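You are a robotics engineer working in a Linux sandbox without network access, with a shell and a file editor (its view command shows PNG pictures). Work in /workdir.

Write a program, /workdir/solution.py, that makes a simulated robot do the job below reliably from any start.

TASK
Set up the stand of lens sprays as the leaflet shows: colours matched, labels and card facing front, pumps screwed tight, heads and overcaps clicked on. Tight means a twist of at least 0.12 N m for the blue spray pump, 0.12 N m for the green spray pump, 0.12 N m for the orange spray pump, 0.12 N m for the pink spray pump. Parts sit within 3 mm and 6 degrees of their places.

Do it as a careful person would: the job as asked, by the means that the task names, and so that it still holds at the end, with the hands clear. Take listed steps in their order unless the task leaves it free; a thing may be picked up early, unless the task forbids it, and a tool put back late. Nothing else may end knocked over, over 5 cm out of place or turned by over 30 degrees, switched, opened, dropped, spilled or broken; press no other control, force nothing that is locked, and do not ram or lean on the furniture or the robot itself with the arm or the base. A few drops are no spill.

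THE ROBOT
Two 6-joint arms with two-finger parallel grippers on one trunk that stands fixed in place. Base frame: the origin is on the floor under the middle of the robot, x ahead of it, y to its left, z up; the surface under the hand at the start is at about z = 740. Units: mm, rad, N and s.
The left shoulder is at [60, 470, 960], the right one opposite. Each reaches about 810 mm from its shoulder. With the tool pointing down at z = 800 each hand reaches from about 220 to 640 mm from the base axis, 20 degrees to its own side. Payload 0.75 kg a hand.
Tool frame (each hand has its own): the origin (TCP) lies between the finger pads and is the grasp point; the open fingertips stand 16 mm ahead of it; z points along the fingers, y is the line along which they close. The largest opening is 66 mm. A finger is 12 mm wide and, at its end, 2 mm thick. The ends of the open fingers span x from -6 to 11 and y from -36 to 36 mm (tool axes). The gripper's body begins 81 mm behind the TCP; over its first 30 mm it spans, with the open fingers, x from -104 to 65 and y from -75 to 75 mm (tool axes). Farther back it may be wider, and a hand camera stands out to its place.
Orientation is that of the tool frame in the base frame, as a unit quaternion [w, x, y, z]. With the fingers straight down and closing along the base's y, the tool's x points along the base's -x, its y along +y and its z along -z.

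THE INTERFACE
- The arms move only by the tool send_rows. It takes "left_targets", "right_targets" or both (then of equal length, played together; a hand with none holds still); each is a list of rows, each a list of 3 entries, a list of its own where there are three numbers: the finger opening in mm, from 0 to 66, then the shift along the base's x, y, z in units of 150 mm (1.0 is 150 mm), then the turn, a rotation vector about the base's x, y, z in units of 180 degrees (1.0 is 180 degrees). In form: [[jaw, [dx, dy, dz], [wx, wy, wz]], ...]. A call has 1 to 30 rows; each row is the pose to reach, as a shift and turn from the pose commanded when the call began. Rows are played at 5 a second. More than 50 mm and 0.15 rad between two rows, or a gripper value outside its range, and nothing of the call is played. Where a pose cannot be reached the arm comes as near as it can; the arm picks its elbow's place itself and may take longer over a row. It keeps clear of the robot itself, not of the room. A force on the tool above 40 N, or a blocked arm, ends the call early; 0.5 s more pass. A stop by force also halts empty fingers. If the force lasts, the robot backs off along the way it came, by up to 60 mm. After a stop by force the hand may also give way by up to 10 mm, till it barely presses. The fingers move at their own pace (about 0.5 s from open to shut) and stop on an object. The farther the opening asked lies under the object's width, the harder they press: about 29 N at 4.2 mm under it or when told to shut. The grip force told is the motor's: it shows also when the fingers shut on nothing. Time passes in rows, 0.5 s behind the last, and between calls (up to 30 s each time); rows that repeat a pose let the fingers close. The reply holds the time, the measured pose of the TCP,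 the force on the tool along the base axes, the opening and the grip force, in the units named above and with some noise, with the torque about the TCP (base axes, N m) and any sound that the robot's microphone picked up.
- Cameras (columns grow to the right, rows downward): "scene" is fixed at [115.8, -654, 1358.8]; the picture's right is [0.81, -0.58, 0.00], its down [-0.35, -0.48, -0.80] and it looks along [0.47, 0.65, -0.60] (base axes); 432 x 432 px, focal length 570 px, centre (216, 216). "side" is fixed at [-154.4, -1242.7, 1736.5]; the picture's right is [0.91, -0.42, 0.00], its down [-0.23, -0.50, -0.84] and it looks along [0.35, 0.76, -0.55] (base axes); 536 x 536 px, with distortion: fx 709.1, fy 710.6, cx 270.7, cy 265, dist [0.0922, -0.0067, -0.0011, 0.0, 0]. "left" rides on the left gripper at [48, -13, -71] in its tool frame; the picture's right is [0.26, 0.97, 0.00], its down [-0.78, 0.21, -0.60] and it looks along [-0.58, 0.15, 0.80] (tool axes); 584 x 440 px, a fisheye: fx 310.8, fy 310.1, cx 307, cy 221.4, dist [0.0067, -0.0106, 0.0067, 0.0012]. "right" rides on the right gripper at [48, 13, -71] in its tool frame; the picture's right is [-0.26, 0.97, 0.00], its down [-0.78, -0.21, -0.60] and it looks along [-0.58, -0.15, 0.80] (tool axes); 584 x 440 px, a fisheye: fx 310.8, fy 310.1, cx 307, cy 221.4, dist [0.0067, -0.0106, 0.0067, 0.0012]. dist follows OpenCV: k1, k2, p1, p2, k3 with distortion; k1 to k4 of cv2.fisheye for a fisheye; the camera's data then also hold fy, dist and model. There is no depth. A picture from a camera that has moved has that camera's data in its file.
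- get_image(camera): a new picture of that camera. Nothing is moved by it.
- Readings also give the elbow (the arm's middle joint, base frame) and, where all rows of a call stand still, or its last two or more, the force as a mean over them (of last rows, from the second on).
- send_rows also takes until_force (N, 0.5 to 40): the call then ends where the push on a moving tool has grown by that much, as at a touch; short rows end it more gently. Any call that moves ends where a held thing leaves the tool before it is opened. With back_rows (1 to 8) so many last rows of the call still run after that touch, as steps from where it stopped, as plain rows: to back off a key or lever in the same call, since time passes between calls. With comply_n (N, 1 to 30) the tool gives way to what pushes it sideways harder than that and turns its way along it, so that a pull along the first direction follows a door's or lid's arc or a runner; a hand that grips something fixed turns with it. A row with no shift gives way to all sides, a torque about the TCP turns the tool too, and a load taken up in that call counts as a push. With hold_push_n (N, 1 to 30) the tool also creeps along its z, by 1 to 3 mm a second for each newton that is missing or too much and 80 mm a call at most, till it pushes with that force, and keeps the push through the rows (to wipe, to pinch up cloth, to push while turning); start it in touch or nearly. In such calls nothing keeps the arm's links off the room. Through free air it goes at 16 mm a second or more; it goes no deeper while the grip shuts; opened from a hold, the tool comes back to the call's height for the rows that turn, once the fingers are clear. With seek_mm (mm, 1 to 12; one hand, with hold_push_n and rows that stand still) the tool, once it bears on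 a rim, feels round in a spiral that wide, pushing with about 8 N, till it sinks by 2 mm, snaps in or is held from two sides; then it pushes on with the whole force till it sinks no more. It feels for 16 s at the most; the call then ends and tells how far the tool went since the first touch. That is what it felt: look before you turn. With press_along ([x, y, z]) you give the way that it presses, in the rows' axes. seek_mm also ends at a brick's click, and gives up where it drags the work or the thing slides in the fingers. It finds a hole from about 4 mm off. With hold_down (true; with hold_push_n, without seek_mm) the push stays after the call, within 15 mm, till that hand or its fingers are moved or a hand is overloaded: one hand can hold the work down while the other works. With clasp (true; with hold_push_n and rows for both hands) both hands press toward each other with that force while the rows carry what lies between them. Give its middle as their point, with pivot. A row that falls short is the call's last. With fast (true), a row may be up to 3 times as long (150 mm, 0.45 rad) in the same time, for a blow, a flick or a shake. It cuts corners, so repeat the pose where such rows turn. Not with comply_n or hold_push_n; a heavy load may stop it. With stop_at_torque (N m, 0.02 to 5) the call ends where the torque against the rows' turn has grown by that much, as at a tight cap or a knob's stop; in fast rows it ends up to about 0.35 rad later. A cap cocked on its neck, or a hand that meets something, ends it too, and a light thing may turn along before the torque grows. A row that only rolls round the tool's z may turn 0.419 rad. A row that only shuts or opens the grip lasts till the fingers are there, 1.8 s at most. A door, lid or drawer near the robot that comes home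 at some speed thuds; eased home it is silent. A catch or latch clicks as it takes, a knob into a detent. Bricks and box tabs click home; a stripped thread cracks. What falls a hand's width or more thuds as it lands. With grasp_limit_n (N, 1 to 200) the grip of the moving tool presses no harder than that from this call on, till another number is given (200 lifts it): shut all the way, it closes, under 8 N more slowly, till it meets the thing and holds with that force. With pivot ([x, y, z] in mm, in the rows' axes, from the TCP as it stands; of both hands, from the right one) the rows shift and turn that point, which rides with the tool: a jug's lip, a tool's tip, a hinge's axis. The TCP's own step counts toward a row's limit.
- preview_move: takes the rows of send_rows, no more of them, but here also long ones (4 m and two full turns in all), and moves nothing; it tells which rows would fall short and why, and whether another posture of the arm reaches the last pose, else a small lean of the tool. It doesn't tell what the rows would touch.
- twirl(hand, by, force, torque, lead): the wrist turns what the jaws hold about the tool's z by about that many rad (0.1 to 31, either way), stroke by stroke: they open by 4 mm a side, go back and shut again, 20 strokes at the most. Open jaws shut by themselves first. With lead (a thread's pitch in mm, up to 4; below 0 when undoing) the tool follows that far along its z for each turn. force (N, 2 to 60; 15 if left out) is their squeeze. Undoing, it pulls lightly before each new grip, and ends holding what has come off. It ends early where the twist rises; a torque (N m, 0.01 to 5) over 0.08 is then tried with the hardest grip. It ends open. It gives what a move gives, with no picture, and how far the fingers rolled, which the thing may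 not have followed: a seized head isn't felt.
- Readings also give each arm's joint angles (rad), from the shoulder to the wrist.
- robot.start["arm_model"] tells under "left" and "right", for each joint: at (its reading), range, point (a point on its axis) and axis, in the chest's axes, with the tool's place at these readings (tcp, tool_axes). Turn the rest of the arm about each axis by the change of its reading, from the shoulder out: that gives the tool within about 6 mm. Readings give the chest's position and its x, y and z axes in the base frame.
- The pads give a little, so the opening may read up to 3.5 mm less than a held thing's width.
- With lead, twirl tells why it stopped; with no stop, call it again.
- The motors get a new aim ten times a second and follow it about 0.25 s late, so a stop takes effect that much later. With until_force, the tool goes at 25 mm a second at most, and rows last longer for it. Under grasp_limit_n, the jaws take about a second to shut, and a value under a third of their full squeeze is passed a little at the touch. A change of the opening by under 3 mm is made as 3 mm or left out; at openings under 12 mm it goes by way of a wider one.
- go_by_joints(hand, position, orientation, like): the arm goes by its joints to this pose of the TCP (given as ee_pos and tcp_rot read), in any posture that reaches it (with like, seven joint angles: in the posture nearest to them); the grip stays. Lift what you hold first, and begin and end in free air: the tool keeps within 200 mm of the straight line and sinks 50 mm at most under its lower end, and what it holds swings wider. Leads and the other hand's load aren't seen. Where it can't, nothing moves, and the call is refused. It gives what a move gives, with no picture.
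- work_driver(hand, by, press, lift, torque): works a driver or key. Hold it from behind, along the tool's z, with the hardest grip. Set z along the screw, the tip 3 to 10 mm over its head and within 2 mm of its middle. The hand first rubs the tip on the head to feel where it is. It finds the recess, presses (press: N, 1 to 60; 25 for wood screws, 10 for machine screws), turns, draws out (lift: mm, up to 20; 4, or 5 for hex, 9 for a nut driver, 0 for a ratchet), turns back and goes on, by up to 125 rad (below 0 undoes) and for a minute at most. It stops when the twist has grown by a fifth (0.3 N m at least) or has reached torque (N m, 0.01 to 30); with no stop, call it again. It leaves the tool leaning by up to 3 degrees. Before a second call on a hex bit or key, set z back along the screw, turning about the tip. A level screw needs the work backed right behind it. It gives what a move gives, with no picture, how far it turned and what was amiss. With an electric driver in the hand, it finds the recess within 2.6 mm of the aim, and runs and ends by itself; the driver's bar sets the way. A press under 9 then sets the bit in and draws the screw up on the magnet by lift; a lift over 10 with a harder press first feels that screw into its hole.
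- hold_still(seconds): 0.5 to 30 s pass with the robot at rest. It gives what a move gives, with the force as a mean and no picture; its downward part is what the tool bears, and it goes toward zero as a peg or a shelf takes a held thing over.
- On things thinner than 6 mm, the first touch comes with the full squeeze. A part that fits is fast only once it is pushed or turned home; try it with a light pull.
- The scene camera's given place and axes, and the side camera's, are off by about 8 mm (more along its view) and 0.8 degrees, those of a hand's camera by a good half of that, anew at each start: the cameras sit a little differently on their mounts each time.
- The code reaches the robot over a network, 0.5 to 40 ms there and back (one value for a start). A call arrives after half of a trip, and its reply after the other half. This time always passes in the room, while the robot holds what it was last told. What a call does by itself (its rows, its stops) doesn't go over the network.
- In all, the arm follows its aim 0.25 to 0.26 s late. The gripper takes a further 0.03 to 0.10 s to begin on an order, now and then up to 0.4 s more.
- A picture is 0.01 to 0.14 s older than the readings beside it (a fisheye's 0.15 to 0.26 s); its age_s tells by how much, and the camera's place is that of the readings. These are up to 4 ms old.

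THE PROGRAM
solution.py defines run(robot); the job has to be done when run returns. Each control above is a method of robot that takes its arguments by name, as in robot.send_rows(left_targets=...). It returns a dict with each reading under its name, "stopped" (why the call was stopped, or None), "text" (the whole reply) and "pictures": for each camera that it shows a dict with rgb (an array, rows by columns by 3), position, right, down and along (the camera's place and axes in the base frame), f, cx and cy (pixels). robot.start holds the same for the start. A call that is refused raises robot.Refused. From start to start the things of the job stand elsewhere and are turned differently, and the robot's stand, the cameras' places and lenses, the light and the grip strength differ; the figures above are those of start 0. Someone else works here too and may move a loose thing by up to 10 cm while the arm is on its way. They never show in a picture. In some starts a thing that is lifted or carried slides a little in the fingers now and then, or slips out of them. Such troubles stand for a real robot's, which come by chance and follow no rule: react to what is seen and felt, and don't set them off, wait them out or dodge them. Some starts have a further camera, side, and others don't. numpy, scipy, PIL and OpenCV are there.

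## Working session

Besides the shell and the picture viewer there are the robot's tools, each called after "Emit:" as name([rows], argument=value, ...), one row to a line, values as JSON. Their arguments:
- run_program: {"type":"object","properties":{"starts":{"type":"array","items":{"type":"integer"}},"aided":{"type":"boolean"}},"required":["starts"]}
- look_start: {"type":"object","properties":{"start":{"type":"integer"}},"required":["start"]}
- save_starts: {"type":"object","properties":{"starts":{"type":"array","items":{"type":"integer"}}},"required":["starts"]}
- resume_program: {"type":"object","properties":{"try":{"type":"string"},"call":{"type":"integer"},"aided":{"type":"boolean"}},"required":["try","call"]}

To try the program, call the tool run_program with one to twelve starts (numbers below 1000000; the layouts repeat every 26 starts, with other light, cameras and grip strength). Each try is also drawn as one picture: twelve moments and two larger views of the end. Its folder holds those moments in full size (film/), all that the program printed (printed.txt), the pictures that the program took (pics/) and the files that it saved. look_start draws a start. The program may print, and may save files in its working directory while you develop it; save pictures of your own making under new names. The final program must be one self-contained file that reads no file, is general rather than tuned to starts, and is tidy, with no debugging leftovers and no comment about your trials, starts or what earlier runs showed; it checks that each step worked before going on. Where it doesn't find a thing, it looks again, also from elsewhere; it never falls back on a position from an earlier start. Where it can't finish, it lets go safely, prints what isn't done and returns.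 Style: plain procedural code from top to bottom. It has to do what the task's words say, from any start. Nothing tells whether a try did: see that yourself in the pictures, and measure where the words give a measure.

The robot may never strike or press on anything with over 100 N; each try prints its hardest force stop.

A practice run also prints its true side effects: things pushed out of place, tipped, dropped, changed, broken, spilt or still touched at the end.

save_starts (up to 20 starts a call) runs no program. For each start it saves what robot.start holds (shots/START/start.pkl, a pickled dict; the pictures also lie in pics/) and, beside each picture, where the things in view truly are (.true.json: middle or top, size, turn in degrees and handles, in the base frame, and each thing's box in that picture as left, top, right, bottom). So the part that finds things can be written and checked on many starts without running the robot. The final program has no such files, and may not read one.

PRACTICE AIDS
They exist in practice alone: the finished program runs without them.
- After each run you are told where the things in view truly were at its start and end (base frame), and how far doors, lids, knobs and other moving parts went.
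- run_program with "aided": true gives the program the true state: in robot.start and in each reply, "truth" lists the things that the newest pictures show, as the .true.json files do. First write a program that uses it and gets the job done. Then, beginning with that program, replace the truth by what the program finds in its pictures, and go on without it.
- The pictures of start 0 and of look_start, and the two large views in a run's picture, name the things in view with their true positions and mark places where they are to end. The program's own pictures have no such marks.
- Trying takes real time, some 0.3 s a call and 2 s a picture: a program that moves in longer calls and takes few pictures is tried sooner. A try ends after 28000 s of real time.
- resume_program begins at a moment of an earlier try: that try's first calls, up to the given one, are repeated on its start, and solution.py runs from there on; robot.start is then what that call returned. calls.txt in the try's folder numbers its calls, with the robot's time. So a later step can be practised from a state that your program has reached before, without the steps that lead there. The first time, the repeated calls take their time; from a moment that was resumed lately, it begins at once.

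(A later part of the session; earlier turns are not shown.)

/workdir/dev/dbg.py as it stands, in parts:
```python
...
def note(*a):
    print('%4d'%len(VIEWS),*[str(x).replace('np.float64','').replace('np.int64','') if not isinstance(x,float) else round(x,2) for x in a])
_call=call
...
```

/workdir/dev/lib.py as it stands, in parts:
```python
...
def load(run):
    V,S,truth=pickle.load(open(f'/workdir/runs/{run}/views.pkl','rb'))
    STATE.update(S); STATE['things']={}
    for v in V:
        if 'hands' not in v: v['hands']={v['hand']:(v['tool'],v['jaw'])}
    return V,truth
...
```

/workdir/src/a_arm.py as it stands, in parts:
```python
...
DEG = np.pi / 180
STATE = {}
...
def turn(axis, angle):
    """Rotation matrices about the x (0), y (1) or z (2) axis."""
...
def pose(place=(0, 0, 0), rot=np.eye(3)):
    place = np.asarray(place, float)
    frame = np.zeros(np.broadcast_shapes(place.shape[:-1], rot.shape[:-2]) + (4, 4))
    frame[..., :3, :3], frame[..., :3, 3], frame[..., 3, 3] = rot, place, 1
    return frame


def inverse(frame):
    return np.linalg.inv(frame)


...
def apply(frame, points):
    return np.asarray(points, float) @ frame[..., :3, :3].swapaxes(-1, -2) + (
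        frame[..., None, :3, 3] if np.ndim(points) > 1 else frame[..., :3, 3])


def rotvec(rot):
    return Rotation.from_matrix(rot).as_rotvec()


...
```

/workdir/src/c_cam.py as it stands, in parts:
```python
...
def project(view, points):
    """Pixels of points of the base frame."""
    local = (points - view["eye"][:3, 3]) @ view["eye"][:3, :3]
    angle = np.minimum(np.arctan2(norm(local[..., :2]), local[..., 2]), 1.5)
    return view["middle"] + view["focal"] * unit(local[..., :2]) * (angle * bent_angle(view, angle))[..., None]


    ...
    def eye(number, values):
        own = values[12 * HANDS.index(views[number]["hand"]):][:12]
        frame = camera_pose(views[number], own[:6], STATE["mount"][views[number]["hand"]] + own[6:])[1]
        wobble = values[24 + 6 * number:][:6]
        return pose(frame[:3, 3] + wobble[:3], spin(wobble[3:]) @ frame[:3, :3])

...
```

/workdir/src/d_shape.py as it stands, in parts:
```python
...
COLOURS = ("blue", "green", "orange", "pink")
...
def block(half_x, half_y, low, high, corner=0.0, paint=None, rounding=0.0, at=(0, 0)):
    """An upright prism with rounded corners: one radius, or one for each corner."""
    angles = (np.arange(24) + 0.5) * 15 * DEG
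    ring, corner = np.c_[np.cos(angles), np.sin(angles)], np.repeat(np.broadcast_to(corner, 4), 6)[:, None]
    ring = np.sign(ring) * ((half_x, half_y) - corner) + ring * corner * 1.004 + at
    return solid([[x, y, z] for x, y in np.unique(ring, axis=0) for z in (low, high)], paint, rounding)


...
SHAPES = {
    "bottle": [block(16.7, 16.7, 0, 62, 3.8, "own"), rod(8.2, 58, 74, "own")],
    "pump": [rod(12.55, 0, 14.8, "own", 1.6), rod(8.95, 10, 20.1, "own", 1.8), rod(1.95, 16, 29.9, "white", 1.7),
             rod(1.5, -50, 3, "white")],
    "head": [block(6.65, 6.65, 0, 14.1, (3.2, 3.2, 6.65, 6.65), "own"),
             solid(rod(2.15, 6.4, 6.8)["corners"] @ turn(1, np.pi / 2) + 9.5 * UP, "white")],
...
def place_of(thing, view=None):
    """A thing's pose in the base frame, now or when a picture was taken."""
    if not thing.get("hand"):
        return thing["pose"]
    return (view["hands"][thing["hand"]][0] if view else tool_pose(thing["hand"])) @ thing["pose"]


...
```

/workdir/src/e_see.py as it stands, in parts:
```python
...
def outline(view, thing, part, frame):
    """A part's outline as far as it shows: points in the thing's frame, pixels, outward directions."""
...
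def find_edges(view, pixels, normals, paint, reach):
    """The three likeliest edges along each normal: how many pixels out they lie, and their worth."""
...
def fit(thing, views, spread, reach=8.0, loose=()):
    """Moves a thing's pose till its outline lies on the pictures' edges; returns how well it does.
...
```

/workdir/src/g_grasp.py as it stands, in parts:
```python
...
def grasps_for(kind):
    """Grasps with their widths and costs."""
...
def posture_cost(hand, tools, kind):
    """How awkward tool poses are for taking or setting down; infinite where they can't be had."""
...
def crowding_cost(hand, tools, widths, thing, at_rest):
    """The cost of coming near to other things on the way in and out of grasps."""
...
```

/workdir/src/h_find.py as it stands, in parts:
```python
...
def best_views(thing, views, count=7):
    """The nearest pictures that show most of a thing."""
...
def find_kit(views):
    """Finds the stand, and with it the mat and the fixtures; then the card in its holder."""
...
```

View /tmp/m.png

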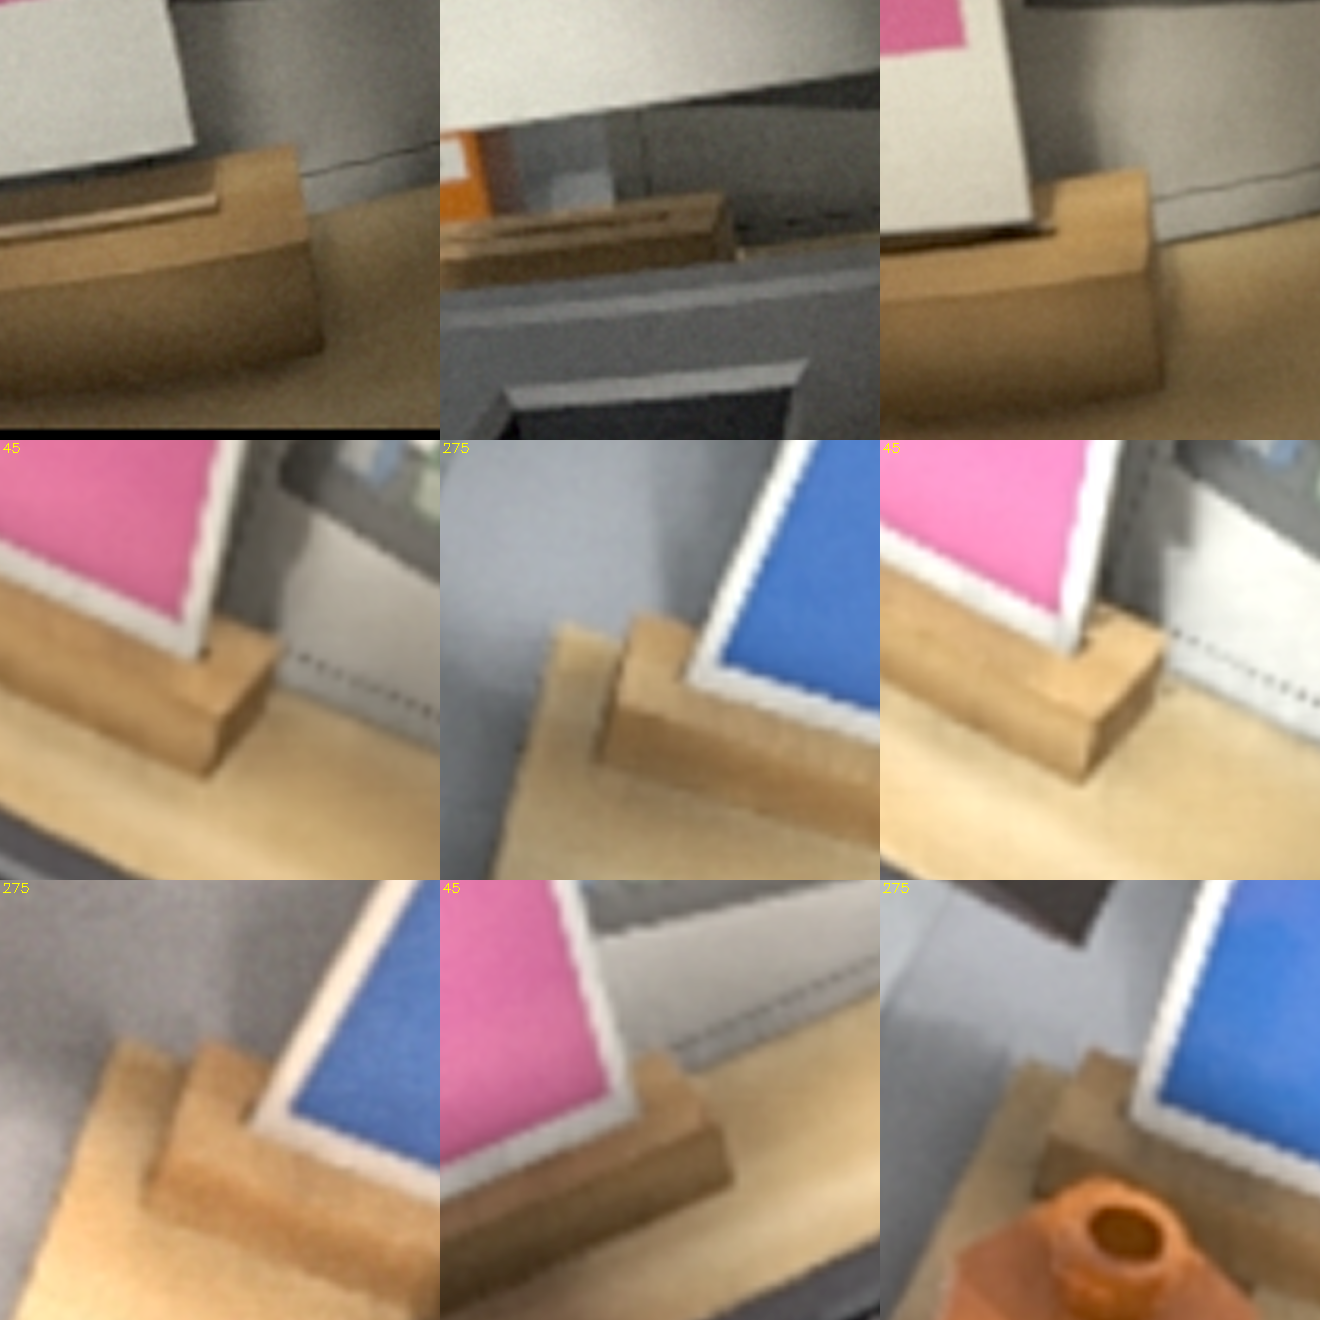

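```bash
cd /workdir && cat > /tmp/v.py <<'EOF'
exec(open('/workdir/dev/lib.py').read())
ims=[]
for run,ks in (('018_start22',[25,29]),('018_start1',[25,29])):
    V,tr=load(run)
    for k in ks:
        v=V[k]; STATE['things']={}; c=dict(kind='card',colour=None,pose=place_of(v['things']['card',None],v))
        q=fit(c,[v],[5,5,5,.04,.04,.04],12); q=fit(c,[v],[3,3,3,.02,.02,.02],4); F=c['pose']
        print(run,k,round(q,2),F[:3,3],rotvec(F[:3,:3])/DEG)
        for n,p in enumerate(SHAPES['card']):
            P,px,nn=outline(v,c,p,F); sh,w=find_edges(v,px,nn,p['paint'],5); sh,w=sh[:,0],w[:,0]
            lo,hi=p['corners'].min(0),p['corners'].max(0); out=[]
            for ax,val,sg in ((1,lo[1],-1),(1,hi[1],1),(2,lo[2],-1),(2,hi[2],1)):
                m=(np.abs(P[:,ax]-val)<.01)&(w>.25)
                if m.sum()<3: out.append('    -  '); continue
                sc=((project(v,apply(F,P[m]+sg*np.eye(3)[ax]))-px[m])*nn[m]).sum(1)
                out.append('%7.2f'%(val+sg*np.median(sh[m]/sc)))
            print('   ',*out)
EOF
python3 /tmp/v.py; cat > /tmp/p.py <<'EOF'
exec(open('/workdir/dev/lib.py').read())
V,S,tr=pickle.load(open('runs/018_start15/views.pkl','rb')); STATE.update(S); th=STATE['things']; card=th['card',None]; slot=th['stand',None]['pose']@pose((30,0,10))
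print(card['pose'][:3,3],STATE['offset']['left']/DEG)
g,w,e=grasps_for('card')
for a in (0,7,14,21,28):
    T=card['pose']@g; T[:,:3,:3]=turn(2,a*DEG)@T[:,:3,:3]
    c=posture_cost('left',T,'card'); c2=posture_cost('left',slot@g,'card'); ok=np.isfinite(c)
    print(a,[(g[k,1:3,3].round().tolist(),round(np.arcsin(-T[k,2,2])/DEG),round(c[k],1),round(c2[k],1),crowding_cost('left',T[k:k+1],w[k:k+1],card,None).round(1)[0],crowding_cost('left',slot@g[k:k+1],w[k:k+1],card,False).round(1)[0]) for k in np.nonzero(ok)[0]][:8])
EOF
python3 /tmp/p.py | sed 's/np.float64//g'
```

```text
018_start22 25 0.53 [591.49 177.95 780.89] [-0.18 -0.97 -1.36]
    -109.12  110.45   -2.63  172.65
      56.17  104.94   27.80     -  
       2.28   51.39   27.84     -  
     -51.50   -2.42   27.87  120.32
    -104.88  -55.84   27.86  120.19
018_start22 29 0.55 [500.57  17.24 814.55] [-0.17  1.03  0.39]
    -110.08  109.44    0.51     -  
      55.98  105.14     -    118.11
       2.07   51.62     -    118.13
        -     -2.37     -    118.17
[695.35  75.83 747.24] [-0.78  0.06 -0.18  2.69 -1.7  -3.48]
0 []
7 []
14 []
21 [([104.0, 161.0], 0, (5.3), (inf), (0.0), (0.0)), ([104.0, 155.0], 0, (8.8), (inf), (0.0), (0.0)), ([104.0, 161.0], 10, (3.7), (inf), (0.0), (0.0)), ([104.0, 156.0], 10, (7.0), (inf), (0.0), (0.0)), ([103.0, 161.0], 20, (3.1), (inf), (0.0), (0.0)), ([105.0, 156.0], 20, (6.4), (inf), (0.0), (0.0)), ([102.0, 161.0], 30, (4.0), (inf), (0.0), (0.0)), ([105.0, 157.0], 30, (7.1), (inf), (0.0), (0.0))]
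28 [([45.0, 161.0], 30, (3.7), (inf), (0.0), (0.0)), ([48.0, 157.0], 30, (6.8), (inf), (0.0), (0.0)), ([104.0, 161.0], 0, (3.6), (inf), (0.0), (0.0)), ([104.0, 155.0], 0, (6.6), (inf), (0.0), (0.0)), ([104.0, 161.0], 10, (2.0), (inf), (0.0), (0.0)), ([104.0, 156.0], 10, (5.2), (inf), (0.0), (0.0)), ([103.0, 161.0], 20, (1.4), (inf), (0.0), (0.0)), ([105.0, 156.0], 20, (4.5), (inf), (0.0), (0.0))]Traceback (most recent call last):
  File "/tmp/v.py", line 10, in <module>
    P,px,nn=outline(v,c,p,F); sh,w=find_edges(v,px,nn,p['paint'],5); sh,w=sh[:,0],w[:,0]
                                   ~~~~~~~~~~^^^^^^^^^^^^^^^^^^^^^^
  File "<string>", line 635, in find_edges
  File "<string>", line 599, in likeness
cv2.error: OpenCV(4.12.0) /io/opencv/modules/imgproc/src/color.cpp:199: error: (-215:Assertion failed) !_src.empty() in function 'cvtColor'
```

```bash
cd /workdir && cat > /tmp/v.py <<'EOF'
exec(open('/workdir/dev/lib.py').read())
data=[]
for n in (0,4,6,9,13,15,20,25):
    V,tr=load(f'017_start{n}'); find_kit(V); th=STATE['things']; vs=best_views(th['card',None],V,8); data.append((dict(th),vs))
for run,ks in (('018_start22',[25,29]),('018_start1',[25,29])):
    V,tr=load(run)
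    for k in ks:
        v=V[k]; data.append(({('card',None):dict(kind='card',colour=None,pose=place_of(v['things']['card',None],v))},[v]))
d=dict(hy=110,top=170,lo=28,hi=118,pitch=53.65,half=24.3)
for it in range(4):
    SHAPES['card']=[block(1.5,d['hy'],0,d['top'])]+[block(0.1,d['half'],d['lo'],d['hi'],0,c,at=(-1.6,d['pitch']*(1.5-k))) for k,c in enumerate(COLOURS)]
    R={}
    for th,vs in data:
        STATE['things']=th; c=th['card',None]; q=fit(c,vs,[3,3,3,.02,.03,.02],8); F=c['pose']
        if it==3: print(round(q,2),(inverse(th['stand',None]['pose'])@F)[:3,3] if len(th)>1 else F[:3,3],rotvec(F[:3,:3])/DEG)
        for v in vs:
          for n,p in enumerate(SHAPES['card']):
            P,px,nn=outline(v,c,p,F)
            if not len(P): continue
            sh,w=find_edges(v,px,nn,p['paint'],6); sh,w=sh[:,0],w[:,0]
            lo,hi=p['corners'].min(0),p['corners'].max(0)
            for nm,ax,val,sg in (('y-',1,lo[1],-1),('y+',1,hi[1],1),('z-',2,lo[2],-1),('z+',2,hi[2],1)):
                m=(np.abs(P[:,ax]-val)<.01)&(w>.2)
                if m.sum()<3: continue
                sc=((project(v,apply(F,P[m]+sg*np.eye(3)[ax]))-px[m])*nn[m]).sum(1)
                R.setdefault((n,nm),[]).append(val+sg*np.median(sh[m]/sc))
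    M={k:np.median(x) for k,x in R.items()}
    print({k:(round(float(M[k]),2),round(float(np.median(np.abs(np.array(R[k])-M[k]))),2),len(R[k])) for k in sorted(M) if k[0]<2 or it==3})
    d['lo']=np.mean([M[n,'z-'] for n in range(1,5)])-M[0,'z-']; d['hi']=np.mean([M[n,'z+'] for n in range(1,5)])-M[0,'z-']
    s=170/(M[0,'z+']-M[0,'z-']); d['lo']*=s; d['hi']*=s; print(d,s)
EOF
python3 /tmp/v.py | sed 's/np.float64//g'; python3 -c "
import pickle;S=pickle.load(open('/workdir/shots/0/start.pkl','rb'));print([j['range'] for j in S['arm_model']['left']['joints']] if 'joints' in S['arm_model']['left'] else S['arm_model']['left'])"
```

```text
{(0, 'y+'): (107.14, 1.87, 59), (0, 'y-'): (-109.17, 0.9, 63), (0, 'z+'): (170.64, 0.4, 64), (0, 'z-'): (1.45, 1.01, 4), (1, 'y+'): (104.92, 0.55, 58), (1, 'y-'): (56.13, 0.47, 61), (1, 'z+'): (118.25, 0.31, 54), (1, 'z-'): (27.52, 0.6, 61)}
{'hy': 110, 'top': 170, 'lo': (26.24843872626852), 'hi': (117.4122918209681), 'pitch': 53.65, 'half': 24.3} 1.0048408788600756
{(0, 'y+'): (106.63, 1.42, 59), (0, 'y-'): (-109.09, 0.96, 63), (0, 'z+'): (170.06, 0.28, 64), (0, 'z-'): (2.55, 0.08, 4), (1, 'y+'): (105.05, 0.5, 58), (1, 'y-'): (56.21, 0.47, 61), (1, 'z+'): (117.7, 0.33, 54), (1, 'z-'): (25.96, 0.45, 61)}
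{'hy': 110, 'top': 170, 'lo': (23.787611139855393), 'hi': (116.83877305286123), 'pitch': 53.65, 'half': 24.3} 1.0148376115378381
{(0, 'y+'): (106.74, 1.7, 59), (0, 'y-'): (-109.18, 0.79, 63), (0, 'z+'): (169.56, 0.32, 63), (0, 'z-'): (0.04, 0.01, 4), (1, 'y+'): (105.12, 0.46, 58), (1, 'y-'): (56.26, 0.4, 61), (1, 'z+'): (116.96, 0.28, 54), (1, 'z-'): (23.8, 0.41, 61)}
{'hy': 110, 'top': 170, 'lo': (23.898009197897547), 'hi': (117.23131099294213), 'pitch': 53.65, 'half': 24.3} 1.0028496299466485
0.65 [119.93 160.36  -0.37] [-0.17 -2.27 -0.15]
0.68 [120.   160.05  -1.53] [-0.21 -1.99 -0.64]
0.69 [118.83 159.69   1.69] [ 0.01 -2.7  -0.9 ]
0.63 [120.49 160.17  -0.54] [-0.29 -2.05  0.88]
0.68 [120.26 159.82   0.07] [ 0.04 -2.54 -0.42]
0.72 [119.08 159.73  -0.62] [ 0.04 -1.93 -0.47]
0.67 [120.1  159.99  -0.17] [-0.09 -2.49 -0.02]
0.65 [118.86 159.73   0.2 ] [ 0.05 -2.12  0.  ]
0.64 [592.65 178.78 784.59] [-0.   -1.12 -0.87]
0.7 [500.79  17.52 814.89] [0.07 0.57 0.1 ]
0.64 [595.96 127.04 773.18] [ 2.29 -1.55 -0.65]
0.71 [497.71 -37.36 803.08] [-0.6   1.1  -2.14]
{(0, 'y+'): (106.81, 1.73, 59), (0, 'y-'): (-109.2, 0.8, 63), (0, 'z+'): (169.81, 0.26, 63), (0, 'z-'): (0.06, 0.02, 4), (1, 'y+'): (105.14, 0.49, 58), (1, 'y-'): (56.25, 0.42, 61), (1, 'z+'): (117.26, 0.28, 54), (1, 'z-'): (23.94, 0.39, 61), (2, 'y+'): (51.2, 0.38, 62), (2, 'y-'): (2.45, 0.37, 67), (2, 'z+'): (117.29, 0.27, 65), (2, 'z-'): (24.02, 0.33, 64), (3, 'y+'): (-2.58, 0.33, 67), (3, 'y-'): (-51.24, 0.34, 64), (3, 'z+'): (117.21, 0.23, 67), (3, 'z-'): (24.12, 0.3, 66), (4, 'y+'): (-56.46, 0.37, 64), (4, 'y-'): (-105.1, 0.45, 62), (4, 'z+'): (117.22, 0.2, 60), (4, 'z-'): (24.02, 0.32, 64)}
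{'hy': 110, 'top': 170, 'lo': (24.004122449272156), 'hi': (117.35810292131161), 'pitch': 53.65, 'half': 24.3} 1.0014770933868844
{'at': [0.9266, 0.38746, 0.0, 1.26571, 0.00227, 1.50657, 0.92206], 'range': [[-3.05433, 3.05433], [-1.81514, 1.22173], [0.0, 0.0], [0.03491, 3.10669], [-3.05433, 3.05433], [-1.8326, 2.19911], [-3.05433, 3.05433]], 'point': [[60.0, 470.0, -48.0], [60.0, 470.0, 0.0], [60.0, 470.0, 0.0], [161.2, 335.3, 255.3], [280.9, 175.9, 238.8], [340.7, 96.2, 230.6], [339.4, 97.6, 125.9]], 'axis': [[0.0, 0.0, -1.0], [0.7996, 0.6006, 0.0], [0.0, 0.0, 0.0], [0.7996, 0.6006, 0.0], [-0.5985, 0.7969, 0.0823], [0.7995, 0.6007, -0.0023], [0.0128, -0.0132, 0.9998]], 'slides': [False, False, False, False, False, False, False], 'tcp': [338.3, 98.9, 30.9], 'tool_axes': [[-0.9999, 0.0035, 0.012], [0.0037, 0.9999, 0.0131], [-0.012, 0.0132, -0.9998]]}
```

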